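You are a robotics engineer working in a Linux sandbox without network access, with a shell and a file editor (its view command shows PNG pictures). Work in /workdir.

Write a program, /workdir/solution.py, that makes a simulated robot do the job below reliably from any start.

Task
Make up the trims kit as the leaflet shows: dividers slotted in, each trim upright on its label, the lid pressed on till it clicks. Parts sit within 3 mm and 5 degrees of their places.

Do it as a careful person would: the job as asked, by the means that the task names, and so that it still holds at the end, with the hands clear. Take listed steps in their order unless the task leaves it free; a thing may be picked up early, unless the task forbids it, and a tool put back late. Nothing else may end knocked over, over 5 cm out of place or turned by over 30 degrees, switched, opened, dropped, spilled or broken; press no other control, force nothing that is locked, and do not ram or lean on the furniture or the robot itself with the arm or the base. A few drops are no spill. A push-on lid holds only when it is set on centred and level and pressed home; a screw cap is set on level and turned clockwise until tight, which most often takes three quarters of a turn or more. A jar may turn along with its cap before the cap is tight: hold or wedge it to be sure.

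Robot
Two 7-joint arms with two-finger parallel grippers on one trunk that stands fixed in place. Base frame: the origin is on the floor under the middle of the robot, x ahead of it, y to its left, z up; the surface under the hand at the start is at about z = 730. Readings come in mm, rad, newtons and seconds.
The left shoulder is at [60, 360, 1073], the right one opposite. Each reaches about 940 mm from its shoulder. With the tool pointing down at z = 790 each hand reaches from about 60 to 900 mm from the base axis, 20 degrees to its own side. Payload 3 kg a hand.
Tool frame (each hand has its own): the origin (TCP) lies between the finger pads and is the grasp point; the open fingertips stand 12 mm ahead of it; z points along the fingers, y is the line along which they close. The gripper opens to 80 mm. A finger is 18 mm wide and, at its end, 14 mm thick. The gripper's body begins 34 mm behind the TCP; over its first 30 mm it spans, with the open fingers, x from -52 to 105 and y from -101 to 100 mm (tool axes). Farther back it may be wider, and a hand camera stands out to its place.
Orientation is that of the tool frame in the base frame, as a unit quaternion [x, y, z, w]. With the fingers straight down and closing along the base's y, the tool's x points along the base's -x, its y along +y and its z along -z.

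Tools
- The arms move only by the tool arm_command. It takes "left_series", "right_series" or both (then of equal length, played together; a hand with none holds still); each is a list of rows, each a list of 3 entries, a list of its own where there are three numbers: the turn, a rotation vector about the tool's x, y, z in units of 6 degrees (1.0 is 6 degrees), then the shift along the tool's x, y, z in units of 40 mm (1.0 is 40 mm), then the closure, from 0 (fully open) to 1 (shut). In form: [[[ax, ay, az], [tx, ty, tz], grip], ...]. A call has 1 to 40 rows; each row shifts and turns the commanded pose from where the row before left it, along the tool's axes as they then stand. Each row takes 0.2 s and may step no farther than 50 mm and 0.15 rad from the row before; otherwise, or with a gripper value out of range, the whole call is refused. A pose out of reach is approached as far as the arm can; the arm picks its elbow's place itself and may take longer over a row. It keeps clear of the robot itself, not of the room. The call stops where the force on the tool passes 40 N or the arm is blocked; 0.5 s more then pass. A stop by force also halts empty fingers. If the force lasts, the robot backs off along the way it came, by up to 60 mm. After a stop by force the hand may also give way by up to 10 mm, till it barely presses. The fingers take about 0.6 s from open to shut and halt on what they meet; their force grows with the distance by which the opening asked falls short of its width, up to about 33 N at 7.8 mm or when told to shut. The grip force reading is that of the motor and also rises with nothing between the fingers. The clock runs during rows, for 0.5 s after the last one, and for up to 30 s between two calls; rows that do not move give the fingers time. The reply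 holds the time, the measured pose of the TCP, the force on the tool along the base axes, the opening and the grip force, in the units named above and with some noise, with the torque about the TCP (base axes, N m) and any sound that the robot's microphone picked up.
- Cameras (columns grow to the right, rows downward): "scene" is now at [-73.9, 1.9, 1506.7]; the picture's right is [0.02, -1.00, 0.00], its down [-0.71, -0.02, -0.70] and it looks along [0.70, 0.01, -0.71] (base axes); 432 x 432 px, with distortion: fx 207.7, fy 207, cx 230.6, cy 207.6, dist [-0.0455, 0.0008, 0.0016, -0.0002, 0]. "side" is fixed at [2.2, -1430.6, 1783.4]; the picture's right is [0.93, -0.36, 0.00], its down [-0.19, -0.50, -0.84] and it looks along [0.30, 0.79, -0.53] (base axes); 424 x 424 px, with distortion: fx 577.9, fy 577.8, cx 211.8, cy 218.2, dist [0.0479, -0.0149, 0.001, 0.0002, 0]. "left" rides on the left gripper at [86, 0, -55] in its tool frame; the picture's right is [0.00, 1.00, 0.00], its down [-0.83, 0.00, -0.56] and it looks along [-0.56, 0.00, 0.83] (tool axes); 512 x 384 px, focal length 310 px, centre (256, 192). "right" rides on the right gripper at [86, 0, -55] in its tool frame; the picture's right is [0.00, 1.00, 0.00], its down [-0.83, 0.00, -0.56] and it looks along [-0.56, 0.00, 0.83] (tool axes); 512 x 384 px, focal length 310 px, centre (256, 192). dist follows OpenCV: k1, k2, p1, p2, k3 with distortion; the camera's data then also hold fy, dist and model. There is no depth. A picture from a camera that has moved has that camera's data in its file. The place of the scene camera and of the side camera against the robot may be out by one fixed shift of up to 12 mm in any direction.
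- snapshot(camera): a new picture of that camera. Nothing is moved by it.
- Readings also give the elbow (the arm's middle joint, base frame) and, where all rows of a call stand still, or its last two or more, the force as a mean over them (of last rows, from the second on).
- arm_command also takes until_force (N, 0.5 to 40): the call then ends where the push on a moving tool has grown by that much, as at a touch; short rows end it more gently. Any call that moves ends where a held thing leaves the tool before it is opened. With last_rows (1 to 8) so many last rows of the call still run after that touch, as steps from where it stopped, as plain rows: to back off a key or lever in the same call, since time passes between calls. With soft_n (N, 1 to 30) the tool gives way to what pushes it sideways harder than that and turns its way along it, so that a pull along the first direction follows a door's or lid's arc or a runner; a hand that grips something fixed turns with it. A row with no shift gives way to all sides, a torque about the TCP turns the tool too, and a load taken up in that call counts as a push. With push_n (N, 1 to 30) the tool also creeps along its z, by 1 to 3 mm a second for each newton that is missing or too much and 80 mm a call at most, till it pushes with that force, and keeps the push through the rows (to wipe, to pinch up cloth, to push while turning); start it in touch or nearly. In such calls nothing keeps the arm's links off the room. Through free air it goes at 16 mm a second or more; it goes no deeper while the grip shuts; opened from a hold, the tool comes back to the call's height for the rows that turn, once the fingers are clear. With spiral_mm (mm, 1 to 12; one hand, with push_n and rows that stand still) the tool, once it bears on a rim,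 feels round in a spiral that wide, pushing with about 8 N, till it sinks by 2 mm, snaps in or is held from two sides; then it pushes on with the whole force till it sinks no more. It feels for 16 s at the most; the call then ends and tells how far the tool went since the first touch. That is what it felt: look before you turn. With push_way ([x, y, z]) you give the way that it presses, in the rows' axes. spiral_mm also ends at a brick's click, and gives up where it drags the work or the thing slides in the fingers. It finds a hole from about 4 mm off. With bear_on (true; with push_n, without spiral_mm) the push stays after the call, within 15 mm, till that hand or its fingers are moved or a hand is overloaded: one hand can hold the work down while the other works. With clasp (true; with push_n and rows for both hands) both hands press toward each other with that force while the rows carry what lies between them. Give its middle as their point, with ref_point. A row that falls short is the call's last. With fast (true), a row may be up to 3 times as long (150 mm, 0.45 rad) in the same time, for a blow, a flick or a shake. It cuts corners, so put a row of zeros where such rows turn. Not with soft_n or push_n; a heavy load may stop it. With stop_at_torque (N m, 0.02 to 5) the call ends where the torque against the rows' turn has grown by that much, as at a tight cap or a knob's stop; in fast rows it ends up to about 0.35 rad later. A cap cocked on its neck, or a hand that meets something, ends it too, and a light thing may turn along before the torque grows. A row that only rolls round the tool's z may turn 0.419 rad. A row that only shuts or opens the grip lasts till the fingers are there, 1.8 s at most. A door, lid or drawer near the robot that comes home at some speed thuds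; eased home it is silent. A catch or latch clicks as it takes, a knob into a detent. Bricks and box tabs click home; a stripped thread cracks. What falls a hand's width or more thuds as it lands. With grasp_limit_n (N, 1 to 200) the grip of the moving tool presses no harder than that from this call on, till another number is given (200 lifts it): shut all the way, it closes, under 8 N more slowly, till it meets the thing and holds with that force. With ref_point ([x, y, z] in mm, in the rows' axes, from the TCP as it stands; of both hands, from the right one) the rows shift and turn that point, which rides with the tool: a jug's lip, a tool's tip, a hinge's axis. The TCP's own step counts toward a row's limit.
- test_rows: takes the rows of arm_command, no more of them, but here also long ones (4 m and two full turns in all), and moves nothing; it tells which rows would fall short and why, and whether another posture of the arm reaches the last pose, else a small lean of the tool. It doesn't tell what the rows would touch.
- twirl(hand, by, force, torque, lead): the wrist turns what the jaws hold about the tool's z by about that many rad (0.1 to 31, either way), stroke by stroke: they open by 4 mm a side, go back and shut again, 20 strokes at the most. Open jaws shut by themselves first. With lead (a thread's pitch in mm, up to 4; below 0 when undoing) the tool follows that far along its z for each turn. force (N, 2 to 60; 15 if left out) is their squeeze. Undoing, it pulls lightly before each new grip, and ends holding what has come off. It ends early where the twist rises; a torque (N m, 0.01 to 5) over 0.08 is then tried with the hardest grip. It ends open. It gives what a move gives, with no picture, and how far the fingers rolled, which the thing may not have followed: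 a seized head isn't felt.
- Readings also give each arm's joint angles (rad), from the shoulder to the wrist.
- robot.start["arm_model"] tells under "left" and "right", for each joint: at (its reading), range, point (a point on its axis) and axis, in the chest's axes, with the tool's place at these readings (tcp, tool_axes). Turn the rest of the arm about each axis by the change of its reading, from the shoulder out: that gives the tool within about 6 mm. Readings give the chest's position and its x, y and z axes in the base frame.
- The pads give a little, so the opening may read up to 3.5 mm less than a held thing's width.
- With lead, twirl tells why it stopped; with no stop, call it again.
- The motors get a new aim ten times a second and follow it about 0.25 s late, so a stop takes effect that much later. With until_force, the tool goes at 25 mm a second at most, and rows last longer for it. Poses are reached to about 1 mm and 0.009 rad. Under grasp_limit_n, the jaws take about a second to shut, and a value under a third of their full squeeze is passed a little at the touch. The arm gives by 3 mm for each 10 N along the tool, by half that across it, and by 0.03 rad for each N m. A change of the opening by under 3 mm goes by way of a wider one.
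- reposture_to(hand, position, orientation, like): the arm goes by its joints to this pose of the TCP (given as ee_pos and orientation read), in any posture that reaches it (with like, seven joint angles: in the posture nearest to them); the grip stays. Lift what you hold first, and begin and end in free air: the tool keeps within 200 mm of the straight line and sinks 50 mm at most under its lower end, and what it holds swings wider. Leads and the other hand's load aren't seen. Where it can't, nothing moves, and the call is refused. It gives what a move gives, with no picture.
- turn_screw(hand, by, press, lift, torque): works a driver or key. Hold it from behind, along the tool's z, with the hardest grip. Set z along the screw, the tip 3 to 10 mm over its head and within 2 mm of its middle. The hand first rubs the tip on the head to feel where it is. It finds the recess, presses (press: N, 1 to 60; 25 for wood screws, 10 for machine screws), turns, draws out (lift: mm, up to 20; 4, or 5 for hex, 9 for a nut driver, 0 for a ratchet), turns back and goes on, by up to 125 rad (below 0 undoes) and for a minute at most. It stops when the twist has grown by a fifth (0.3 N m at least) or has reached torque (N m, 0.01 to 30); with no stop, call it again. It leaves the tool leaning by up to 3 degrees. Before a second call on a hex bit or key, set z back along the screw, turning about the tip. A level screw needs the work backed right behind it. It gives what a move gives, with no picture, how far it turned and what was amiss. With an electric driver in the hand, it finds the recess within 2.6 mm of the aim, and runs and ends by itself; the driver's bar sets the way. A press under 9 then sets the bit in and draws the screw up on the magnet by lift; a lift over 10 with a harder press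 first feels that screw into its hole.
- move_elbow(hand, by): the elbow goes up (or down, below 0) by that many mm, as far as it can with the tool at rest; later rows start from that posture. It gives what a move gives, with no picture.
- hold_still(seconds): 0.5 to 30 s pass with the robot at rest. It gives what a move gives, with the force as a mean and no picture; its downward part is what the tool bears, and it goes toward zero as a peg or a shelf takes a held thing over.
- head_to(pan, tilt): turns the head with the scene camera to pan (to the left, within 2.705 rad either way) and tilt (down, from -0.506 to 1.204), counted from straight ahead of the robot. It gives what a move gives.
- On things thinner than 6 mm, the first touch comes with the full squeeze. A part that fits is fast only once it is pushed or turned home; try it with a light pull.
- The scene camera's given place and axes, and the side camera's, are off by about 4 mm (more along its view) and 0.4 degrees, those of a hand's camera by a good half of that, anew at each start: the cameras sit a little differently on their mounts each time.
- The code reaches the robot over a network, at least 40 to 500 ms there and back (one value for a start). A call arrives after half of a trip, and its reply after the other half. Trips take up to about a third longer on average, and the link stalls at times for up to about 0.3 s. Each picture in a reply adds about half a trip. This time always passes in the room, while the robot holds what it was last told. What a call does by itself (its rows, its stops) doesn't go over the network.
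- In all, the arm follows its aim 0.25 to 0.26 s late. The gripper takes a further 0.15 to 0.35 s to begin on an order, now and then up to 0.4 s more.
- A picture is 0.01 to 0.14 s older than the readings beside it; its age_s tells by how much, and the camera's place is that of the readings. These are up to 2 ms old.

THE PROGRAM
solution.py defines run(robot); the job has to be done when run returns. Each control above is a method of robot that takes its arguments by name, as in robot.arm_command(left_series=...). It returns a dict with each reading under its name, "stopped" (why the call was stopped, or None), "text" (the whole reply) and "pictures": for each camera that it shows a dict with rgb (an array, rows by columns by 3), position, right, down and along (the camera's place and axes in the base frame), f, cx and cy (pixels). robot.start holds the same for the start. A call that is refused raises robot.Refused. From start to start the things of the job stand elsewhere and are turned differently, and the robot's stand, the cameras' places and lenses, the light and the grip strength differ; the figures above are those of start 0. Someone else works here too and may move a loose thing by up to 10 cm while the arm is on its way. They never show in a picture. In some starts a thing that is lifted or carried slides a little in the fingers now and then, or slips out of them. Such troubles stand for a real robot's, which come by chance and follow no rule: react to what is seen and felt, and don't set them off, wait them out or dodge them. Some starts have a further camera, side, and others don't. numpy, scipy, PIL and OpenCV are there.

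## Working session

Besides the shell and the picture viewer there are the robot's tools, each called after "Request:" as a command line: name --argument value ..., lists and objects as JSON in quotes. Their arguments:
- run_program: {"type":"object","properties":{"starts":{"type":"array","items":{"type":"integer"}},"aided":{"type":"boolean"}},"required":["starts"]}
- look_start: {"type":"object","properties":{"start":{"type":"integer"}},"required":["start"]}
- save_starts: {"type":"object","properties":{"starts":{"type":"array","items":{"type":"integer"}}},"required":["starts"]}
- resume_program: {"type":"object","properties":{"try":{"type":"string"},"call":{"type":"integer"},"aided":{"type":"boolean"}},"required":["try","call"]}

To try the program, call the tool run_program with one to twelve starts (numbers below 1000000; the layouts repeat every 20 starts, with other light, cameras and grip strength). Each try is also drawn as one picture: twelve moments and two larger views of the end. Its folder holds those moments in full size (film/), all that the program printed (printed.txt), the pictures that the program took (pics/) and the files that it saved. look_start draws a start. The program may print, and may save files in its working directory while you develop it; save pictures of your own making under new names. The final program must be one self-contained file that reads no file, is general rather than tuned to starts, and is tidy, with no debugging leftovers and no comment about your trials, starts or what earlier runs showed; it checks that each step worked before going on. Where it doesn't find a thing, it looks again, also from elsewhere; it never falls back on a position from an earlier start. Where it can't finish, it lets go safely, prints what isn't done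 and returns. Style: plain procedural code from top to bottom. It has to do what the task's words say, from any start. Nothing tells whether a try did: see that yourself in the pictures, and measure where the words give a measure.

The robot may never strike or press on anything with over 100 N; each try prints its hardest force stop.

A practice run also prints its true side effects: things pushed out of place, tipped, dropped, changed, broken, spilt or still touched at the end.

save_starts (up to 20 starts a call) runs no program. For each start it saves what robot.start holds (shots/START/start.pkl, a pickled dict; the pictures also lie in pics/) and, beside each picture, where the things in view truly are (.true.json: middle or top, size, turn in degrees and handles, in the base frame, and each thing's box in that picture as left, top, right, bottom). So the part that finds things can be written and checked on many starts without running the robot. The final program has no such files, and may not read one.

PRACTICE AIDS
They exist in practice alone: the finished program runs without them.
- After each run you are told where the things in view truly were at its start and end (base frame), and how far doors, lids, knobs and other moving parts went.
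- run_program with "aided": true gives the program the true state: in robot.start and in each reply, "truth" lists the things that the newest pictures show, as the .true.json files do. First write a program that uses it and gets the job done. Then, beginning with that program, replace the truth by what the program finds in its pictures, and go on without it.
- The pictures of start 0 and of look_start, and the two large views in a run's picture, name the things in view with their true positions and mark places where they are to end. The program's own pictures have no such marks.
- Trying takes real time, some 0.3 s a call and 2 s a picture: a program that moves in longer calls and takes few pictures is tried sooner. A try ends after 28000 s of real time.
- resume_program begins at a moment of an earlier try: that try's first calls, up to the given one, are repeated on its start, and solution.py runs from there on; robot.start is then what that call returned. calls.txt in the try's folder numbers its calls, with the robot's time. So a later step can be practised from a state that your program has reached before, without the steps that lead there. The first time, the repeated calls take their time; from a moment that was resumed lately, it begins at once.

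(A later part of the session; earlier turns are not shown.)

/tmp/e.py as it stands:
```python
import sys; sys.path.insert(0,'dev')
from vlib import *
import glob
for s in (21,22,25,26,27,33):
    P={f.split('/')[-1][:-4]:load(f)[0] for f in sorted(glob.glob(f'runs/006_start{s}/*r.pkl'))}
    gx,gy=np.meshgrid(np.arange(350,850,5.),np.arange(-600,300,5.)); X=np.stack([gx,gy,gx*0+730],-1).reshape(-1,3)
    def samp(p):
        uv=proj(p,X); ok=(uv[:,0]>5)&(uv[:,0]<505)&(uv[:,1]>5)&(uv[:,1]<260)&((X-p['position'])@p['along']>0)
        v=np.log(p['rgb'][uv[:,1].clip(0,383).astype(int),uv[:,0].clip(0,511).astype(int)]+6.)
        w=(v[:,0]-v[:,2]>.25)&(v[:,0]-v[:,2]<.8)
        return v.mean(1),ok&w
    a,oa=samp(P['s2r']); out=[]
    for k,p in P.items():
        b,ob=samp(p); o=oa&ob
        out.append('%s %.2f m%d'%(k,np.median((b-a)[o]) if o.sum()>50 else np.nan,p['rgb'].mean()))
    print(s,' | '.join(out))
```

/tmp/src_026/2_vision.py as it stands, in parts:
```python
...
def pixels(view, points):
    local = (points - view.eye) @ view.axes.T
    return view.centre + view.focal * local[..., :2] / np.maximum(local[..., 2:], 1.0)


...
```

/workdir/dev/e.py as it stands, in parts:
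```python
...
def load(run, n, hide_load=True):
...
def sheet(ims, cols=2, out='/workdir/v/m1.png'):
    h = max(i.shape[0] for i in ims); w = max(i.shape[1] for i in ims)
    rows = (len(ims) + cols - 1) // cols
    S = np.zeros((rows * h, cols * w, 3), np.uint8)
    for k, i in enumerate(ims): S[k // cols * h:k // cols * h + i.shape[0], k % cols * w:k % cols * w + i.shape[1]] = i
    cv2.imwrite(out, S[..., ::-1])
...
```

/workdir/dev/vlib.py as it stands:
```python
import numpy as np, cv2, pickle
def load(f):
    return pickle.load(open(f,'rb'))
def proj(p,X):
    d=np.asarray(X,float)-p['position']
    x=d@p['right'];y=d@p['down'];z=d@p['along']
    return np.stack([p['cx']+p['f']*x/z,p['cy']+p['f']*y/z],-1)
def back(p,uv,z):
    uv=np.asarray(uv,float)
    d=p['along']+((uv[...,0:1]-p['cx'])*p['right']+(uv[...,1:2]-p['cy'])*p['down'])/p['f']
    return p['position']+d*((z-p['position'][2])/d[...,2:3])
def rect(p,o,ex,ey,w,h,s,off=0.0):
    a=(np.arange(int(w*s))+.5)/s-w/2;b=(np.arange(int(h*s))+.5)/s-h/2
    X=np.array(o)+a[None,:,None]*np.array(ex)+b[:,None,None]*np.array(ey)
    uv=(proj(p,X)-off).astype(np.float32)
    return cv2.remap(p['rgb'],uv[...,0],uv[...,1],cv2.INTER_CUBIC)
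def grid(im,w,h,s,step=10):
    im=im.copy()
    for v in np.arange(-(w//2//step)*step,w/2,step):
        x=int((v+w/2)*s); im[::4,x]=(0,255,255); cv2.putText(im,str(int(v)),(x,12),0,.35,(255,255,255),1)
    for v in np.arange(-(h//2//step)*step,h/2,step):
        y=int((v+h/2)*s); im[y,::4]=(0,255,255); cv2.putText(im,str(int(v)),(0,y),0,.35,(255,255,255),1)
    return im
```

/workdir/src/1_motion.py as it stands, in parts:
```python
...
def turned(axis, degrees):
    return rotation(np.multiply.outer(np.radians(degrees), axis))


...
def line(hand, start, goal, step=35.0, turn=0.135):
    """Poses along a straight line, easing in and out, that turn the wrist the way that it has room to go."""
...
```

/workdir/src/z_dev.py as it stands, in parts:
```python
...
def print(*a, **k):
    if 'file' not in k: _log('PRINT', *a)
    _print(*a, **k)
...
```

Request:
run_program --starts '[0,1,2,4,5,6,7,8,9,10]' --aided true

```text
start 0: the program ran to its end; ended at 174 s after 117 calls; force stops 0; side effects: none; picture: runs/030_start0/film.png
truly, at the start (base frame, mm): trims case middle [682.0, 23.0, 756.0], turned -103.0 degrees; long divider middle [558.0, -305.0, 758.0], turned -90.0 degrees; short divider middle [591.0, -245.0, 758.0], turned -90.0 degrees; short divider middle [621.0, -365.0, 758.0], turned -90.0 degrees; short divider middle [651.0, -245.0, 758.0], turned -90.0 degrees; small white spool middle [692.0, 528.0, 749.0], turned -12.0 degrees; small red spool middle [424.0, 357.0, 749.0], turned 51.0 degrees; small blue spool middle [527.0, 153.0, 749.0], turned -122.0 degrees; needle tube middle [796.0, 424.0, 757.0], turned -8.0 degrees; elastic roll middle [588.0, 302.0, 753.0], turned 144.0 degrees; size label roll middle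 [611.0, 240.0, 753.0], turned -127.0 degrees; orange button pot middle [457.0, 45.0, 748.0], turned -124.0 degrees; press stud tin middle [465.0, 183.0, 744.0], turned -36.0 degrees; trims case lid middle [751.0, -305.0, 752.0], turned -90.0 degrees; small pink spool middle [578.0, 359.0, 757.0], turned -90.0 degrees; trims kit parts board middle [683.0, -305.0, 740.0], turned -90.0 degrees
truly, at the end (base frame, mm): trims case middle [682.0, 23.0, 756.0], turned -103.0 degrees; long divider middle [653.0, 11.0, 762.0], turned -103.0 degrees; short divider middle [624.0, -161.0, 739.0], turned -89.0 degrees; short divider middle [633.0, -120.0, 737.0], turned -17.0 degrees; short divider middle [654.0, -246.0, 758.0], turned -90.0 degrees; small white spool middle [692.0, 528.0, 749.0], turned -12.0 degrees; small red spool middle [424.0, 357.0, 749.0], turned 51.0 degrees; small blue spool middle [527.0, 153.0, 749.0], turned -122.0 degrees; needle tube middle [796.0, 424.0, 757.0], turned -8.0 degrees; elastic roll middle [588.0, 302.0, 753.0], turned 144.0 degrees; size label roll middle [611.0, 240.0, 753.0], turned -127.0 degrees; orange button pot middle [457.0, 45.0, 748.0], turned -124.0 degrees; press stud tin middle [465.0, 183.0, 744.0], turned -36.0 degrees; trims case lid middle [753.0, -305.0, 752.0], turned -90.0 degrees; trims kit parts board middle [686.0, -305.0, 740.0], turned -90.0 degrees; small pink spool middle [578.0, 359.0, 757.0], turned -90.0 degrees

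start 1: the program crashed; ended at 119 s after 78 calls; force stops 0; side effects: trims short1 is still touched; picture: runs/030_start1/film.png
truly, at the start (base frame, mm): trims case middle [678.0, -40.0, 756.0], turned -90.0 degrees; long divider middle [608.0, -355.0, 758.0], turned -90.0 degrees; short divider middle [641.0, -295.0, 758.0], turned -90.0 degrees; short divider middle [671.0, -415.0, 758.0], turned -90.0 degrees; short divider middle [701.0, -295.0, 758.0], turned -90.0 degrees; small white spool middle [477.0, -11.0, 749.0], turned 143.0 degrees; small red spool middle [900.0, 219.0, 744.0], turned 96.0 degrees; small blue spool middle [455.0, 289.0, 749.0], turned -62.0 degrees; needle tube middle [813.0, -42.0, 749.0], turned 152.0 degrees; elastic roll middle [729.0, 438.0, 745.0], turned -57.0 degrees; size label roll middle [793.0, 96.0, 745.0], turned 112.0 degrees; orange button pot middle [690.0, 195.0, 756.0], turned 93.0 degrees; press stud tin middle [548.0, -106.0, 744.0], turned 76.0 degrees; trims case lid middle [801.0, -355.0, 752.0], turned -90.0 degrees; small pink spool middle [609.0, 284.0, 757.0], turned -87.0 degrees; trims kit parts board middle [733.0, -355.0, 740.0], turned -90.0 degrees
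truly, at the end (base frame, mm): trims case middle [678.0, -22.0, 756.0], turned -90.0 degrees; long divider middle [677.0, -22.0, 756.0], turned -90.0 degrees; short divider middle [641.0, -283.0, 758.0], turned -90.0 degrees; short divider middle [696.0, -148.0, 793.0], turned -38.0 degrees; short divider middle [701.0, -295.0, 758.0], turned -90.0 degrees; small white spool middle [477.0, -11.0, 749.0], turned 143.0 degrees; small red spool middle [900.0, 219.0, 744.0], turned 96.0 degrees; small blue spool middle [455.0, 289.0, 749.0], turned -62.0 degrees; needle tube middle [813.0, -42.0, 749.0], turned 152.0 degrees; elastic roll middle [729.0, 438.0, 745.0], turned -57.0 degrees; size label roll middle [793.0, 96.0, 745.0], turned 112.0 degrees; orange button pot middle [690.0, 195.0, 756.0], turned 93.0 degrees; press stud tin middle [548.0, -106.0, 744.0], turned 76.0 degrees; trims case lid middle [801.0, -355.0, 752.0], turned -90.0 degrees; trims kit parts board middle [733.0, -355.0, 740.0], turned -90.0 degrees; trims kit leaflet middle [983.0, -40.0, 863.0], turned -90.0 degrees
Traceback (most recent call last):
  File "solution.py", line 1643, in run
    slot_divider(job, d)
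    ~~~~~~~~~~~~^^^^^^^^
  File "solution.py", line 1498, in w
    try: r = fn(*a, **k)
             ~~^^^^^^^^^
  File "solution.py", line 1156, in slot_divider
    p, R = hover_over_case(job, lambda: poses_to_set(job, x, 0, CASE_FLOOR + 20, yaw))
           ~~~~~~~~~~~~~~~^^^^^^^^^^^^^^^^^^^^^^^^^^^^^^^^^^^^^^^^^^^^^^^^^^^^^^^^^^^^
  File "solution.py", line 1011, in hover_over_case
    travel(job, load.hand, np.r_[p[:2], RIM + 12 - lowest], R)
    ~~~~~~^^^^^^^^^^^^^^^^^^^^^^^^^^^^^^^^^^^^^^^^^^^^^^^^^^^^
  File "solution.py", line 1498, in w
    try: r = fn(*a, **k)
             ~~^^^^^^^^^
  File "solution.py", line 683, in travel
    play(job, {hand: up + across + down})
    ~~~~^^^^^^^^^^^^^^^^^^^^^^^^^^^^^^^^^
  File "solution.py", line 1623, in play
    return _play(job, paths, **options)
  File "solution.py", line 111, in play
    job.reply = job.robot.arm_command(**{hand + "_series": rows[first:first + 40] for hand, rows in series.items()}, **options)
                ~~~~~~~~~~~~~~~~~~~~~^^^^^^^^^^^^^^^^^^^^^^^^^^^^^^^^^^^^^^^^^^^^^^^^^^^^^^^^^^^^^^^^^^^^^^^^^^^^^^^^^^^^^^^^^^
  File "solution.py", line 1510, in call
    r = getattr(robot, n)(**k)
Refused: row 1 steps farther than a row can; nothing moved

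start 2: the program ran to its end; ended at 205 s after 134 calls; force stops 0; side effects: none; picture: runs/030_start2/film.png
truly, at the start (base frame, mm): trims case middle [693.0, -205.0, 756.0], turned 22.0 degrees; long divider middle [608.0, -505.0, 758.0], turned -90.0 degrees; short divider middle [641.0, -445.0, 758.0], turned -90.0 degrees; short divider middle [671.0, -565.0, 758.0], turned -90.0 degrees; short divider middle [701.0, -445.0, 758.0], turned -90.0 degrees; small white spool middle [824.0, 95.0, 757.0], turned -92.0 degrees; small red spool middle [568.0, -51.0, 749.0], turned 7.0 degrees; small blue spool middle [866.0, 171.0, 757.0], turned -63.0 degrees; needle tube middle [557.0, 31.0, 741.0], turned -91.0 degrees; elastic roll middle [472.0, 51.0, 745.0], turned 22.0 degrees; size label roll middle [782.0, -4.0, 753.0], turned -179.0 degrees; orange button pot middle [760.0, 190.0, 756.0], turned 170.0 degrees; press stud tin middle [508.0, -115.0, 744.0], turned 104.0 degrees; trims case lid middle [879.0, -567.0, 752.0], turned -6.0 degrees; small pink spool middle [628.0, 159.0, 757.0], turned -90.0 degrees; trims kit parts board middle [733.0, 125.0, 734.0], turned -90.0 degrees
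truly, at the end (base frame, mm): trims case middle [688.0, -208.0, 756.0], turned 22.0 degrees; long divider middle [688.0, -208.0, 756.0], turned -158.0 degrees; short divider middle [631.0, -230.0, 756.0], turned -68.0 degrees; short divider middle [681.0, -215.0, 778.0], turned -70.0 degrees; short divider middle [745.0, -402.0, 739.0], turned -95.0 degrees; small white spool middle [824.0, 95.0, 757.0], turned -92.0 degrees; small red spool middle [568.0, -51.0, 749.0], turned 7.0 degrees; small blue spool middle [866.0, 171.0, 757.0], turned -63.0 degrees; needle tube middle [557.0, 31.0, 741.0], turned -91.0 degrees; elastic roll middle [472.0, 51.0, 745.0], turned 22.0 degrees; size label roll middle [782.0, -4.0, 753.0], turned -179.0 degrees; orange button pot middle [760.0, 190.0, 756.0], turned 170.0 degrees; press stud tin middle [508.0, -115.0, 744.0], turned 104.0 degrees; trims case lid middle [879.0, -567.0, 752.0], turned -6.0 degrees; trims kit parts board middle [733.0, -505.0, 740.0], turned -90.0 degrees; trims kit leaflet middle [983.0, -190.0, 863.0], turned -90.0 degrees

start 4: the program crashed; ended at 97 s after 54 calls; force stops 0; side effects: trims short0 is still touched; picture: runs/030_start4/film.png
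truly, at the start (base frame, mm): trims case middle [481.0, -253.0, 756.0], turned 4.0 degrees; long divider middle [558.0, -505.0, 758.0], turned -90.0 degrees; short divider middle [591.0, -445.0, 758.0], turned -90.0 degrees; short divider middle [621.0, -565.0, 758.0], turned -90.0 degrees; short divider middle [651.0, -445.0, 758.0], turned -90.0 degrees; small white spool middle [746.0, 14.0, 757.0], turned -90.0 degrees; small red spool middle [788.0, 18.0, 757.0], turned -179.0 degrees; small blue spool middle [725.0, 188.0, 757.0], turned -105.0 degrees; needle tube middle [653.0, 46.0, 757.0], turned -11.0 degrees; elastic roll middle [493.0, -108.0, 745.0], turned 132.0 degrees; size label roll middle [464.0, 33.0, 745.0], turned -121.0 degrees; orange button pot middle [481.0, 165.0, 748.0], turned 110.0 degrees; press stud tin middle [507.0, 300.0, 744.0], turned 132.0 degrees; trims case lid middle [751.0, -505.0, 752.0], turned -90.0 degrees; small pink spool middle [578.0, 159.0, 757.0], turned -90.0 degrees; trims kit parts board middle [683.0, -505.0, 740.0], turned -90.0 degrees
truly, at the end (base frame, mm): trims case middle [479.0, -254.0, 756.0], turned 4.0 degrees; long divider middle [480.0, -254.0, 756.0], turned -176.0 degrees; short divider middle [453.0, -351.0, 792.0], turned -87.0 degrees; short divider middle [621.0, -565.0, 758.0], turned -90.0 degrees; short divider middle [651.0, -445.0, 758.0], turned -90.0 degrees; small white spool middle [746.0, 14.0, 757.0], turned -90.0 degrees; small red spool middle [788.0, 18.0, 757.0], turned -179.0 degrees; small blue spool middle [725.0, 188.0, 757.0], turned -105.0 degrees; needle tube middle [653.0, 46.0, 757.0], turned -11.0 degrees; elastic roll middle [493.0, -108.0, 745.0], turned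 132.0 degrees; size label roll middle [464.0, 33.0, 745.0], turned -121.0 degrees; orange button pot middle [481.0, 165.0, 748.0], turned 110.0 degrees; press stud tin middle [507.0, 300.0, 744.0], turned 132.0 degrees; trims case lid middle [751.0, -505.0, 752.0], turned -90.0 degrees; trims kit parts board middle [683.0, -505.0, 740.0], turned -90.0 degrees; purple button pot middle [653.0, 227.0, 756.0], turned -90.0 degrees
Traceback (most recent call last):
  File "solution.py", line 1643, in run
    slot_divider(job, d)
    ~~~~~~~~~~~~^^^^^^^^
  File "solution.py", line 1498, in w
    try: r = fn(*a, **k)
             ~~^^^^^^^^^
  File "solution.py", line 1156, in slot_divider
    p, R = hover_over_case(job, lambda: poses_to_set(job, x, 0, CASE_FLOOR + 20, yaw))
           ~~~~~~~~~~~~~~~^^^^^^^^^^^^^^^^^^^^^^^^^^^^^^^^^^^^^^^^^^^^^^^^^^^^^^^^^^^^
  File "solution.py", line 1011, in hover_over_case
    travel(job, load.hand, np.r_[p[:2], RIM + 12 - lowest], R)
    ~~~~~~^^^^^^^^^^^^^^^^^^^^^^^^^^^^^^^^^^^^^^^^^^^^^^^^^^^^
  File "solution.py", line 1498, in w
    try: r = fn(*a, **k)
             ~~^^^^^^^^^
  File "solution.py", line 683, in travel
    play(job, {hand: up + across + down})
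    ~~~~^^^^^^^^^^^^^^^^^^^^^^^^^^^^^^^^^
  File "solution.py", line 1623, in play
    return _play(job, paths, **options)
  File "solution.py", line 111, in play
    job.reply = job.robot.arm_command(**{hand + "_series": rows[first:first + 40] for hand, rows in series.items()}, **options)
                ~~~~~~~~~~~~~~~~~~~~~^^^^^^^^^^^^^^^^^^^^^^^^^^^^^^^^^^^^^^^^^^^^^^^^^^^^^^^^^^^^^^^^^^^^^^^^^^^^^^^^^^^^^^^^^^
  File "solution.py", line 1510, in call
    r = getattr(robot, n)(**k)
Refused: row 1 steps farther than a row can; nothing moved

start 5: the program ran to its end; ended at 160 s after 111 calls; force stops 0; side effects: none; picture: runs/030_start5/film.png
truly, at the start (base frame, mm): trims case middle [727.0, -210.0, 756.0], turned -90.0 degrees; long divider middle [658.0, -505.0, 758.0], turned -90.0 degrees; short divider middle [691.0, -445.0, 758.0], turned -90.0 degrees; short divider middle [721.0, -565.0, 758.0], turned -90.0 degrees; short divider middle [751.0, -445.0, 758.0], turned -90.0 degrees; small white spool middle [869.0, -146.0, 749.0], turned -54.0 degrees; small red spool middle [491.0, 48.0, 749.0], turned 89.0 degrees; small blue spool middle [800.0, 106.0, 757.0], turned -8.0 degrees; needle tube middle [615.0, -217.0, 749.0], turned 122.0 degrees; elastic roll middle [850.0, -210.0, 745.0], turned -42.0 degrees; size label roll middle [587.0, 185.0, 745.0], turned 82.0 degrees; orange button pot middle [661.0, -24.0, 752.0], turned -26.0 degrees; press stud tin middle [675.0, 334.0, 744.0], turned -87.0 degrees; trims case lid middle [851.0, -505.0, 752.0], turned -90.0 degrees; small pink spool middle [678.0, 159.0, 757.0], turned -90.0 degrees
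truly, at the end (base frame, mm): trims case middle [726.0, -213.0, 756.0], turned -90.0 degrees; long divider middle [726.0, -213.0, 756.0], turned -90.0 degrees; short divider middle [742.0, -279.0, 768.0], turned -131.0 degrees; short divider middle [717.0, -413.0, 746.0], turned -111.0 degrees; short divider middle [739.0, -391.0, 765.0], turned -72.0 degrees; small white spool middle [869.0, -146.0, 749.0], turned -54.0 degrees; small red spool middle [491.0, 48.0, 749.0], turned 89.0 degrees; small blue spool middle [800.0, 106.0, 757.0], turned -8.0 degrees; needle tube middle [615.0, -217.0, 749.0], turned 122.0 degrees; elastic roll middle [850.0, -210.0, 745.0], turned -42.0 degrees; size label roll middle [587.0, 185.0, 745.0], turned 82.0 degrees; orange button pot middle [661.0, -24.0, 752.0], turned -26.0 degrees; press stud tin middle [675.0, 334.0, 744.0], turned -87.0 degrees; trims case lid middle [853.0, -505.0, 752.0], turned -90.0 degrees; trims kit parts board middle [786.0, -505.0, 740.0], turned -90.0 degrees; trims kit leaflet middle [1033.0, -190.0, 863.0], turned -90.0 degrees

start 6: the program ran to its end; ended at 198 s after 120 calls; force stops 0; side effects: none; picture: runs/030_start6/film.png
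truly, at the start (base frame, mm): trims case middle [428.0, -88.0, 756.0], turned -10.0 degrees; long divider middle [558.0, -405.0, 758.0], turned -90.0 degrees; short divider middle [591.0, -345.0, 758.0], turned -90.0 degrees; short divider middle [621.0, -465.0, 758.0], turned -90.0 degrees; short divider middle [651.0, -345.0, 758.0], turned -90.0 degrees; small white spool middle [450.0, 228.0, 749.0], turned 79.0 degrees; small red spool middle [601.0, 422.0, 749.0], turned 109.0 degrees; small blue spool middle [421.0, 124.0, 749.0], turned 103.0 degrees; needle tube middle [481.0, 33.0, 749.0], turned 2.0 degrees; elastic roll middle [526.0, 285.0, 750.0], turned -20.0 degrees; size label roll middle [821.0, 195.0, 753.0], turned -67.0 degrees; orange button pot middle [733.0, 375.0, 752.0], turned 86.0 degrees; press stud tin middle [764.0, 104.0, 752.0], turned 135.0 degrees; trims case lid middle [817.0, -437.0, 752.0], turned -20.0 degrees; purple button pot middle [653.0, 327.0, 756.0], turned -90.0 degrees; small pink spool middle [578.0, 259.0, 757.0], turned -90.0 degrees
truly, at the end (base frame, mm): trims case middle [422.0, -87.0, 756.0], turned -10.0 degrees; long divider middle [422.0, -87.0, 756.0], turned -10.0 degrees; short divider middle [382.0, -87.0, 778.0], turned -108.0 degrees; short divider middle [504.0, -266.0, 731.0], turned -77.0 degrees; short divider middle [590.0, -235.0, 755.0], turned -88.0 degrees; small white spool middle [450.0, 228.0, 749.0], turned 79.0 degrees; small red spool middle [601.0, 422.0, 749.0], turned 109.0 degrees; small blue spool middle [421.0, 124.0, 749.0], turned 103.0 degrees; needle tube middle [481.0, 33.0, 749.0], turned 2.0 degrees; elastic roll middle [526.0, 285.0, 750.0], turned -20.0 degrees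; size label roll middle [821.0, 195.0, 753.0], turned -67.0 degrees; orange button pot middle [733.0, 375.0, 752.0], turned 86.0 degrees; press stud tin middle [764.0, 104.0, 752.0], turned 135.0 degrees; trims case lid middle [817.0, -437.0, 752.0], turned -20.0 degrees; trims kit parts board middle [683.0, -405.0, 740.0], turned -90.0 degrees; purple button pot middle [653.0, 327.0, 756.0], turned -90.0 degrees
the long divider caught on the case; trying again

start 7: the program crashed; ended at 105 s after 58 calls; force stops 0; side effects: trims short0 is still touched; picture: runs/030_start7/film.png
truly, at the start (base frame, mm): trims case middle [643.0, -93.0, 756.0], turned -82.0 degrees; long divider middle [558.0, -405.0, 758.0], turned -90.0 degrees; short divider middle [591.0, -345.0, 758.0], turned -90.0 degrees; short divider middle [621.0, -465.0, 758.0], turned -90.0 degrees; short divider middle [651.0, -345.0, 758.0], turned -90.0 degrees; small white spool middle [564.0, 47.0, 744.0], turned 7.0 degrees; small red spool middle [489.0, 393.0, 749.0], turned -19.0 degrees; small blue spool middle [741.0, 134.0, 757.0], turned -171.0 degrees; needle tube middle [501.0, -94.0, 749.0], turned -67.0 degrees; elastic roll middle [552.0, 182.0, 753.0], turned 102.0 degrees; size label roll middle [444.0, -194.0, 745.0], turned 40.0 degrees; orange button pot middle [431.0, 125.0, 748.0], turned 1.0 degrees; press stud tin middle [623.0, 258.0, 752.0], turned -94.0 degrees; trims case lid middle [751.0, -405.0, 752.0], turned -90.0 degrees; small pink spool middle [578.0, 259.0, 757.0], turned -90.0 degrees; purple button pot middle [653.0, 327.0, 756.0], turned -90.0 degrees
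truly, at the end (base frame, mm): trims case middle [644.0, -90.0, 756.0], turned -82.0 degrees; long divider middle [644.0, -90.0, 756.0], turned -82.0 degrees; short divider middle [642.0, -36.0, 798.0], turned -172.0 degrees; short divider middle [621.0, -465.0, 758.0], turned -90.0 degrees; short divider middle [651.0, -345.0, 758.0], turned -90.0 degrees; small white spool middle [564.0, 47.0, 744.0], turned 7.0 degrees; small red spool middle [489.0, 393.0, 749.0], turned -19.0 degrees; small blue spool middle [741.0, 134.0, 757.0], turned -171.0 degrees; needle tube middle [501.0, -94.0, 749.0], turned -67.0 degrees; elastic roll middle [552.0, 182.0, 753.0], turned 102.0 degrees; size label roll middle [444.0, -194.0, 745.0], turned 40.0 degrees; orange button pot middle [431.0, 125.0, 748.0], turned 1.0 degrees; press stud tin middle [623.0, 258.0, 752.0], turned -94.0 degrees; trims case lid middle [751.0, -405.0, 752.0], turned -90.0 degrees; trims kit parts board middle [683.0, 225.0, 734.0], turned -90.0 degrees; trims kit leaflet middle [933.0, -90.0, 863.0], turned -90.0 degrees
Traceback (most recent call last):
  File "solution.py", line 1643, in run
    slot_divider(job, d)
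    ~~~~~~~~~~~~^^^^^^^^
  File "solution.py", line 1498, in w
    try: r = fn(*a, **k)
             ~~^^^^^^^^^
  File "solution.py", line 1156, in slot_divider
    p, R = hover_over_case(job, lambda: poses_to_set(job, x, 0, CASE_FLOOR + 20, yaw))
           ~~~~~~~~~~~~~~~^^^^^^^^^^^^^^^^^^^^^^^^^^^^^^^^^^^^^^^^^^^^^^^^^^^^^^^^^^^^
  File "solution.py", line 1011, in hover_over_case
    travel(job, load.hand, np.r_[p[:2], RIM + 12 - lowest], R)
    ~~~~~~^^^^^^^^^^^^^^^^^^^^^^^^^^^^^^^^^^^^^^^^^^^^^^^^^^^^
  File "solution.py", line 1498, in w
    try: r = fn(*a, **k)
             ~~^^^^^^^^^
  File "solution.py", line 683, in travel
    play(job, {hand: up + across + down})
    ~~~~^^^^^^^^^^^^^^^^^^^^^^^^^^^^^^^^^
  File "solution.py", line 1623, in play
    return _play(job, paths, **options)
  File "solution.py", line 111, in play
    job.reply = job.robot.arm_command(**{hand + "_series": rows[first:first + 40] for hand, rows in series.items()}, **options)
                ~~~~~~~~~~~~~~~~~~~~~^^^^^^^^^^^^^^^^^^^^^^^^^^^^^^^^^^^^^^^^^^^^^^^^^^^^^^^^^^^^^^^^^^^^^^^^^^^^^^^^^^^^^^^^^^
  File "solution.py", line 1510, in call
    r = getattr(robot, n)(**k)
Refused: row 1 steps farther than a row can; nothing moved

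start 8: the program ran to its end; ended at 199 s after 114 calls; force stops 0; side effects: none; picture: runs/030_start8/film.png
truly, at the start (base frame, mm): trims case middle [638.0, -134.0, 756.0], turned -94.0 degrees; long divider middle [558.0, -455.0, 758.0], turned -90.0 degrees; short divider middle [591.0, -395.0, 758.0], turned -90.0 degrees; short divider middle [621.0, -515.0, 758.0], turned -90.0 degrees; short divider middle [651.0, -395.0, 758.0], turned -90.0 degrees; small white spool middle [450.0, -36.0, 749.0], turned -66.0 degrees; small red spool middle [548.0, 128.0, 757.0], turned 157.0 degrees; small blue spool middle [749.0, 116.0, 757.0], turned -76.0 degrees; needle tube middle [737.0, 355.0, 749.0], turned -150.0 degrees; elastic roll middle [428.0, 327.0, 745.0], turned 52.0 degrees; size label roll middle [785.0, -196.0, 745.0], turned -34.0 degrees; orange button pot middle [771.0, 178.0, 756.0], turned 65.0 degrees; press stud tin middle [479.0, -127.0, 744.0], turned -55.0 degrees; trims case lid middle [751.0, -455.0, 752.0], turned -90.0 degrees; small pink spool middle [562.0, 206.0, 757.0], turned -90.0 degrees; purple button pot middle [637.0, 273.0, 756.0], turned -90.0 degrees
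truly, at the end (base frame, mm): trims case middle [638.0, -134.0, 756.0], turned -94.0 degrees; long divider middle [635.0, -137.0, 761.0], turned -85.0 degrees; short divider middle [637.0, -161.0, 768.0], turned -32.0 degrees; short divider middle [635.0, -159.0, 771.0], turned -4.0 degrees; short divider middle [629.0, -322.0, 745.0], turned -51.0 degrees; small white spool middle [450.0, -36.0, 749.0], turned -66.0 degrees; small red spool middle [548.0, 128.0, 757.0], turned 157.0 degrees; small blue spool middle [749.0, 116.0, 757.0], turned -76.0 degrees; needle tube middle [737.0, 355.0, 749.0], turned -150.0 degrees; elastic roll middle [428.0, 327.0, 745.0], turned 52.0 degrees; size label roll middle [785.0, -196.0, 745.0], turned -34.0 degrees; orange button pot middle [771.0, 178.0, 756.0], turned 65.0 degrees; press stud tin middle [479.0, -127.0, 744.0], turned -55.0 degrees; trims case lid middle [751.0, -455.0, 752.0], turned -90.0 degrees; trims kit parts board middle [683.0, -455.0, 740.0], turned -90.0 degrees; trims kit leaflet middle [933.0, -140.0, 863.0], turned -90.0 degrees

start 9: the program ran to its end; ended at 172 s after 115 calls; force stops 0; side effects: none; picture: runs/030_start9/film.png
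truly, at the start (base frame, mm): trims case middle [604.0, 42.0, 756.0], turned 166.0 degrees; long divider middle [608.0, -255.0, 758.0], turned -90.0 degrees; short divider middle [641.0, -195.0, 758.0], turned -90.0 degrees; short divider middle [671.0, -315.0, 758.0], turned -90.0 degrees; short divider middle [701.0, -195.0, 758.0], turned -90.0 degrees; small white spool middle [519.0, 183.0, 749.0], turned -47.0 degrees; small red spool middle [734.0, 176.0, 749.0], turned 164.0 degrees; small blue spool middle [771.0, 247.0, 757.0], turned -146.0 degrees; needle tube middle [828.0, 333.0, 757.0], turned -12.0 degrees; elastic roll middle [674.0, 431.0, 753.0], turned -179.0 degrees; size label roll middle [792.0, 467.0, 753.0], turned 64.0 degrees; orange button pot middle [488.0, 557.0, 748.0], turned 85.0 degrees; press stud tin middle [591.0, 209.0, 744.0], turned -54.0 degrees; trims case lid middle [855.0, -305.0, 750.0], turned 83.0 degrees; small pink spool middle [628.0, 409.0, 757.0], turned -90.0 degrees; purple button pot middle [703.0, 477.0, 756.0], turned -90.0 degrees
truly, at the end (base frame, mm): trims case middle [602.0, 42.0, 756.0], turned 166.0 degrees; long divider middle [603.0, 42.0, 756.0], turned -14.0 degrees; short divider middle [608.0, -107.0, 757.0], turned -91.0 degrees; short divider middle [670.0, -137.0, 739.0], turned -100.0 degrees; short divider middle [697.0, -195.0, 758.0], turned -90.0 degrees; small white spool middle [519.0, 183.0, 749.0], turned -47.0 degrees; small red spool middle [734.0, 176.0, 749.0], turned 164.0 degrees; small blue spool middle [771.0, 247.0, 757.0], turned -146.0 degrees; needle tube middle [828.0, 333.0, 757.0], turned -12.0 degrees; elastic roll middle [674.0, 431.0, 753.0], turned -179.0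 degrees; size label roll middle [792.0, 467.0, 753.0], turned 64.0 degrees; orange button pot middle [488.0, 557.0, 748.0], turned 85.0 degrees; press stud tin middle [591.0, 209.0, 744.0], turned -54.0 degrees; trims case lid middle [852.0, -305.0, 750.0], turned 84.0 degrees; small pink spool middle [628.0, 409.0, 757.0], turned -90.0 degrees; trims kit parts board middle [729.0, -255.0, 740.0], turned -90.0 degrees

start 10: the program ran to its end; ended at 231 s after 126 calls; force stops 0; side effects: none; picture: runs/030_start10/film.png
truly, at the start (base frame, mm): trims case middle [531.0, 1.0, 756.0], turned -19.0 degrees; long divider middle [558.0, -305.0, 758.0], turned -90.0 degrees; short divider middle [591.0, -245.0, 758.0], turned -90.0 degrees; short divider middle [621.0, -365.0, 758.0], turned -90.0 degrees; short divider middle [651.0, -245.0, 758.0], turned -90.0 degrees; small white spool middle [580.0, 512.0, 749.0], turned -173.0 degrees; small red spool middle [779.0, 395.0, 757.0], turned -101.0 degrees; small blue spool middle [785.0, 327.0, 757.0], turned -16.0 degrees; needle tube middle [471.0, 402.0, 749.0], turned 39.0 degrees; elastic roll middle [749.0, 267.0, 753.0], turned 113.0 degrees; size label roll middle [715.0, -87.0, 745.0], turned 164.0 degrees; orange button pot middle [417.0, 234.0, 748.0], turned 89.0 degrees; press stud tin middle [592.0, 239.0, 752.0], turned -122.0 degrees; trims case lid middle [794.0, -430.0, 749.0], turned -107.0 degrees; small pink spool middle [578.0, 359.0, 757.0], turned -90.0 degrees; purple button pot middle [653.0, 427.0, 756.0], turned -90.0 degrees
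truly, at the end (base frame, mm): trims case middle [528.0, 2.0, 756.0], turned -19.0 degrees; long divider middle [528.0, 2.0, 756.0], turned -19.0 degrees; short divider middle [487.0, -24.0, 781.0], turned -127.0 degrees; short divider middle [522.0, -132.0, 731.0], turned 172.0 degrees; short divider middle [591.0, -34.0, 779.0], turned -111.0 degrees; small white spool middle [580.0, 512.0, 749.0], turned -173.0 degrees; small red spool middle [779.0, 395.0, 757.0], turned -101.0 degrees; small blue spool middle [785.0, 327.0, 757.0], turned -16.0 degrees; needle tube middle [471.0, 402.0, 749.0], turned 39.0 degrees; elastic roll middle [749.0, 267.0, 753.0], turned 113.0 degrees; size label roll middle [715.0, -87.0, 745.0], turned 164.0 degrees; orange button pot middle [417.0, 234.0, 748.0], turned 89.0 degrees; press stud tin middle [592.0, 239.0, 752.0], turned -122.0 degrees; trims case lid middle [794.0, -430.0, 749.0], turned -107.0 degrees; small pink spool middle [578.0, 359.0, 757.0], turned -90.0 degrees; purple button pot middle [653.0, 427.0, 756.0], turned -90.0 degrees
```

```bash
cd /workdir; for s in 0 2 5 6 8 9 10; do echo == $s; grep -E "EMUL|DROPPED|STATE|VIEWS" runs/030_start$s/log.txt | cut -c1-170 | awk '!seen[substr($0,8)]++'; done
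```

```text
== 0
   51   EMULATED SLIP row 12 of 17 [677.   17.4 834.9]
   52  DROPPED 0 the long divider slipped out of the fingers
   66  VIEWS 14 16 case [681.   21.4 756. ] -102.68296039372186
   66  STATE long divider [666.0, -9.0, 782.0] tilt 13 yaw -100.0 [735.0, 829.0] incase [33. -8. 26.]
   86   EMULATED SLIP row 6 of 18 [649.4 -95.4 833.8]
   87  DROPPED 1 the short divider slipped out of the fingers
  101  VIEWS 18 20 case [681.   21.4 756. ] -102.68296039372186
  101  STATE long divider [653.0, 10.0, 762.0] tilt 90 yaw -103.0 [736.0, 788.0] incase [ 17.3 -24.8   6. ]
  101  STATE short divider [622.0, -161.0, 739.0] tilt 90 yaw -91.0 [730.0, 747.0] incase [190.9 -17.5 -17. ]
  101  STATE short divider [653.0, -245.0, 758.0] tilt 7 yaw -90.0 [738.0, 778.0] incase [266.1  31.2   2. ]
  122   EMULATED SLIP row 10 of 19 [677.1 -83.7 834.3]
  123  DROPPED 2 the short divider slipped out of the fingers
  138  VIEWS 22 24 case [681.   21.4 756. ] -102.68296039372186
  138  STATE long divider [653.0, 11.0, 762.0] tilt 90 yaw -103.0 [736.0, 788.0] incase [ 16.3 -25.    6. ]
  138  STATE short divider [621.0, -161.0, 739.0] tilt 90 yaw -91.0 [730.0, 747.0] incase [191.2 -18.5 -17. ]
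  138  STATE short divider [631.0, -121.0, 737.0] tilt 84 yaw -18.0 [731.0, 743.0] incase [149.9 -17.5 -19. ]
  159   EMULATED SLIP row 3 of 21 [ 654.7 -257.6  834.2]
  160  DROPPED 3 the short divider slipped out of the fingers
  173  VIEWS 26 28 case [681.   21.4 756. ] -102.68296039372186
  173  STATE short divider [624.0, -161.0, 739.0] tilt 90 yaw -89.0 [730.0, 747.0] incase [190.5 -15.6 -17. ]
  173  STATE short divider [633.0, -120.0, 737.0] tilt 84 yaw -17.0 [732.0, 743.0] incase [148.5 -15.8 -19. ]
== 2
   88   EMULATED SLIP row 11 of 13 [ 639.1 -241.2  828.5]
   89  DROPPED 1 the short divider slipped out of the fingers
  103  VIEWS 16 18 case [ 692.6 -206.4  756. ] 21.740426443699416
  124   EMULATED SLIP row 13 of 18 [ 689.3 -197.2  834.1]
  126  DROPPED 2 the short divider slipped out of the fingers
  141  VIEWS 20 22 case [ 692.6 -206.4  756. ] 21.740426443699416
  141  STATE short divider [681.0, -215.0, 778.0] tilt 90 yaw -70.0 [771.0, 785.0] incase [-13.9  -3.7  22. ]
  189   EMULATED SLIP row 3 of 15 [ 719.  -367.7  833.7]
  190  DROPPED 3 the short divider slipped out of the fingers
  204  VIEWS 36 38 case [ 692.6 -206.4  756. ] 21.740426443699416
  204  STATE short divider [745.0, -402.0, 739.0] tilt 90 yaw -95.0 [738.0, 741.0] incase [ -23.7 -201.1  -17. ]
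== 5
   78   EMULATED SLIP row 12 of 22 [ 705.4 -257.6  835. ]
   80  DROPPED 1 the short divider slipped out of the fingers
   93  VIEWS 16 18 case [ 725.9 -208.5  756. ] -90.01618005758002
   93  STATE short divider [742.0, -280.0, 768.0] tilt 68 yaw -131.0 [735.0, 802.0] incase [71.5 16.1 12. ]
  111   EMULATED SLIP row 7 of 18 [ 716.9 -359.1  835.8]
  113  DROPPED 2 the short divider slipped out of the fingers
  127  VIEWS 20 22 case [ 725.9 -208.5  756. ] -90.01618005758002
  127  STATE short divider [713.0, -413.0, 747.0] tilt 69 yaw -113.0 [738.0, 755.0] incase [204.5 -12.9  -9. ]
  127  STATE short divider [753.0, -445.0, 758.0] tilt 5 yaw -90.0 [738.0, 778.0] incase [236.5  27.2   2. ]
  144   EMULATED SLIP row 6 of 18 [ 734.  -353.5  835. ]
  145  DROPPED 3 the short divider slipped out of the fingers
  160  VIEWS 24 26 case [ 725.9 -208.5  756. ] -90.01618005758002
  160  STATE short divider [742.0, -279.0, 768.0] tilt 68 yaw -131.0 [734.0, 802.0] incase [70.5 16.1 12. ]
  160  STATE short divider [717.0, -413.0, 746.0] tilt 70 yaw -111.0 [738.0, 755.0] incase [204.5  -8.9 -10. ]
  160  STATE short divider [739.0, -391.0, 765.0] tilt 90 yaw -72.0 [738.0, 791.0] incase [182.5  13.1   9. ]
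== 6
  106   EMULATED SLIP row 13 of 18 [362.4 -94.5 836.6]
  108  DROPPED 1 the short divider slipped out of the fingers
  122  VIEWS 18 20 case [423.1 -86.5 756. ] -9.554877811239393
  122  STATE short divider [382.0, -87.0, 778.0] tilt 91 yaw -108.0 [771.0, 786.0] incase [-40.4  -7.3  22. ]
  146   EMULATED SLIP row 13 of 24 [ 496.9 -242.3  834.5]
  147  DROPPED 2 the short divider slipped out of the fingers
  162  VIEWS 22 24 case [423.1 -86.5 756. ] -9.554877811239393
  162  STATE short divider [504.0, -266.0, 731.0] tilt 90 yaw -77.0 [730.0, 733.0] incase [ 109.6 -163.6  -25. ]
  182   EMULATED SLIP row 5 of 16 [ 566.6 -236.8  835.6]
  183  DROPPED 3 the short divider slipped out of the fingers
  197  VIEWS 26 28 case [423.1 -86.5 756. ] -9.554877811239393
  197  STATE short divider [590.0, -235.0, 755.0] tilt 5 yaw -88.0 [730.0, 781.0] incase [ 189.2 -118.7   -1. ]
== 8
   59   EMULATED SLIP row 14 of 21 [ 626.5 -177.7  836.8]
   60  DROPPED 0 the long divider slipped out of the fingers
   75  VIEWS 14 16 case [ 638.5 -134.2  756. ] -94.35896139732277
   75  STATE long divider [616.0, -219.0, 791.0] tilt 18 yaw -92.0 [735.0, 848.0] incase [ 86.2 -16.   35. ]
  100   EMULATED SLIP row 14 of 22 [ 643.9 -141.5  835. ]
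  102  DROPPED 1 the short divider slipped out of the fingers
  118  VIEWS 18 20 case [ 638.5 -134.2  756. ] -94.35896139732277
  118  STATE long divider [635.0, -137.0, 761.0] tilt 92 yaw -85.0 [736.0, 785.0] incase [ 3.  -3.2  5. ]
  118  STATE short divider [636.0, -163.0, 769.0] tilt 100 yaw -29.0 [758.0, 779.0] incase [28.9 -0.3 13. ]
  140   EMULATED SLIP row 13 of 18 [ 623.7 -137.7  835. ]
  141  DROPPED 2 the short divider slipped out of the fingers
  157  VIEWS 22 24 case [ 638.5 -134.2  756. ] -94.35896139732277
  157  STATE long divider [635.0, -137.0, 761.0] tilt 91 yaw -85.0 [736.0, 785.0] incase [ 3.  -3.2  5. ]
  157  STATE short divider [637.0, -161.0, 768.0] tilt 99 yaw -32.0 [757.0, 779.0] incase [26.8  0.6 12. ]
  157  STATE short divider [635.0, -159.0, 771.0] tilt 101 yaw -4.0 [765.0, 777.0] incase [25.  -1.6 15. ]
  181   EMULATED SLIP row 6 of 18 [ 649.  -302.9  835. ]
  182  DROPPED 3 the short divider slipped out of the fingers
  199  VIEWS 26 28 case [ 638.5 -134.2  756. ] -94.35896139732277
  199  STATE short divider [629.0, -322.0, 745.0] tilt 90 yaw -51.0 [730.0, 760.0] incase [187.9   4.8 -11. ]
== 9
   86   EMULATED SLIP row 4 of 17 [ 640.  -201.3  834.1]
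   87  DROPPED 1 the short divider slipped out of the fingers
  100  VIEWS 16 18 case [605.6  40.3 756. ] 165.30800347329094
  121   EMULATED SLIP row 8 of 18 [626.5 -99.2 833.1]
  122  DROPPED 2 the short divider slipped out of the fingers
  136  VIEWS 20 22 case [605.6  40.3 756. ] 165.30800347329094
  136  STATE short divider [672.0, -137.0, 739.0] tilt 90 yaw -100.0 [738.0, 741.0] incase [-109.2  154.6  -17. ]
  158   EMULATED SLIP row 5 of 15 [587.7 -73.7 836.2]
  159  DROPPED 3 the short divider slipped out of the fingers
  172  VIEWS 25 27 case [605.6  40.3 756. ] 165.30800347329094
  172  STATE short divider [608.0, -107.0, 757.0] tilt 11 yaw -91.0 [730.0, 784.0] incase [-39.7 141.9   1. ]
  172  STATE short divider [670.0, -137.0, 739.0] tilt 90 yaw -100.0 [738.0, 741.0] incase [-107.3  155.2  -17. ]
== 10
  129   EMULATED SLIP row 10 of 16 [471.7  -9.8 836.5]
  131  DROPPED 1 the short divider slipped out of the fingers
  147  VIEWS 17 19 case [527.8   1.2 756. ] -19.647095031218075
  147  STATE short divider [485.0, -31.0, 782.0] tilt 91 yaw -116.0 [774.0, 789.0] incase [-29.4 -44.7  26. ]
  172   EMULATED SLIP row 11 of 18 [534.6 -56.3 833.9]
  173  DROPPED 2 the short divider slipped out of the fingers
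  189  VIEWS 21 23 case [527.8   1.2 756. ] -19.647095031218075
  189  STATE short divider [487.0, -24.0, 781.0] tilt 92 yaw -128.0 [773.0, 789.0] incase [-29.9 -37.5  25. ]
  189  STATE short divider [522.0, -132.0, 731.0] tilt 90 yaw 172.0 [730.0, 733.0] incase [  39.4 -127.4  -25. ]
  213   EMULATED SLIP row 13 of 18 [580.3 -35.8 836.1]
  214  DROPPED 3 the short divider slipped out of the fingers
  230  VIEWS 25 27 case [527.8   1.2 756. ] -19.647095031218075
  230  STATE long divider [528.0, 2.0, 756.0] tilt 2 yaw -19.0 [736.0, 776.0] incase [-0.   0.8  0. ]
  230  STATE short divider [487.0, -24.0, 781.0] tilt 92 yaw -127.0 [774.0, 789.0] incase [-29.9 -37.5  25. ]
  230  STATE short divider [591.0, -34.0, 779.0] tilt 90 yaw -111.0 [772.0, 786.0] incase [ 71.4 -11.9  23. ]
```

```bash
cd /workdir; cat > dev/ortho.py <<'E'
import sys; sys.path.insert(0, '/workdir/dev')
from e import *
def ortho(v, c, z, half, k=4, R=np.eye(3)):
    a, b = np.meshgrid(np.arange(-half[0] * k, half[0] * k) / k, np.arange(-half[1] * k, half[1] * k) / k)
    P = np.r_[c[:2], z] + a[..., None] * R[:, 0] + b[..., None] * R[:, 1]
    u = pixels(v, P).astype(np.float32)
    im = cv2.remap(v.rgb, u[..., 0], u[..., 1], cv2.INTER_CUBIC)
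    for t in range(-200, 201, 10):
        if abs(t) < half[0]: cv2.line(im, (int((t + half[0]) * k), 0), (int((t + half[0]) * k), 6 + 8 * (t % 50 == 0)), (255, 255, 0), 1)
        if abs(t) < half[1]: cv2.line(im, (0, int((t + half[1]) * k)), (6 + 8 * (t % 50 == 0), int((t + half[1]) * k)), (255, 255, 0), 1)
    return im
if __name__ == '__main__':
    job, v = load('029_start58', 31)
    print(v.eye)
    R = turned(Z, 90) @ turned(X, 180)
    a = ortho(v, np.array([641, -310.]), 741, (75, 30), 6, turned(Z, -88))
    b = ortho(v, np.array([733 - 80, -255.]), 750, (140, 65), 3.5, R)
    sheet([a, b], 1)
E
python3 dev/ortho.py
```

```text
[ 564.6 -182.2 1008.8]
```

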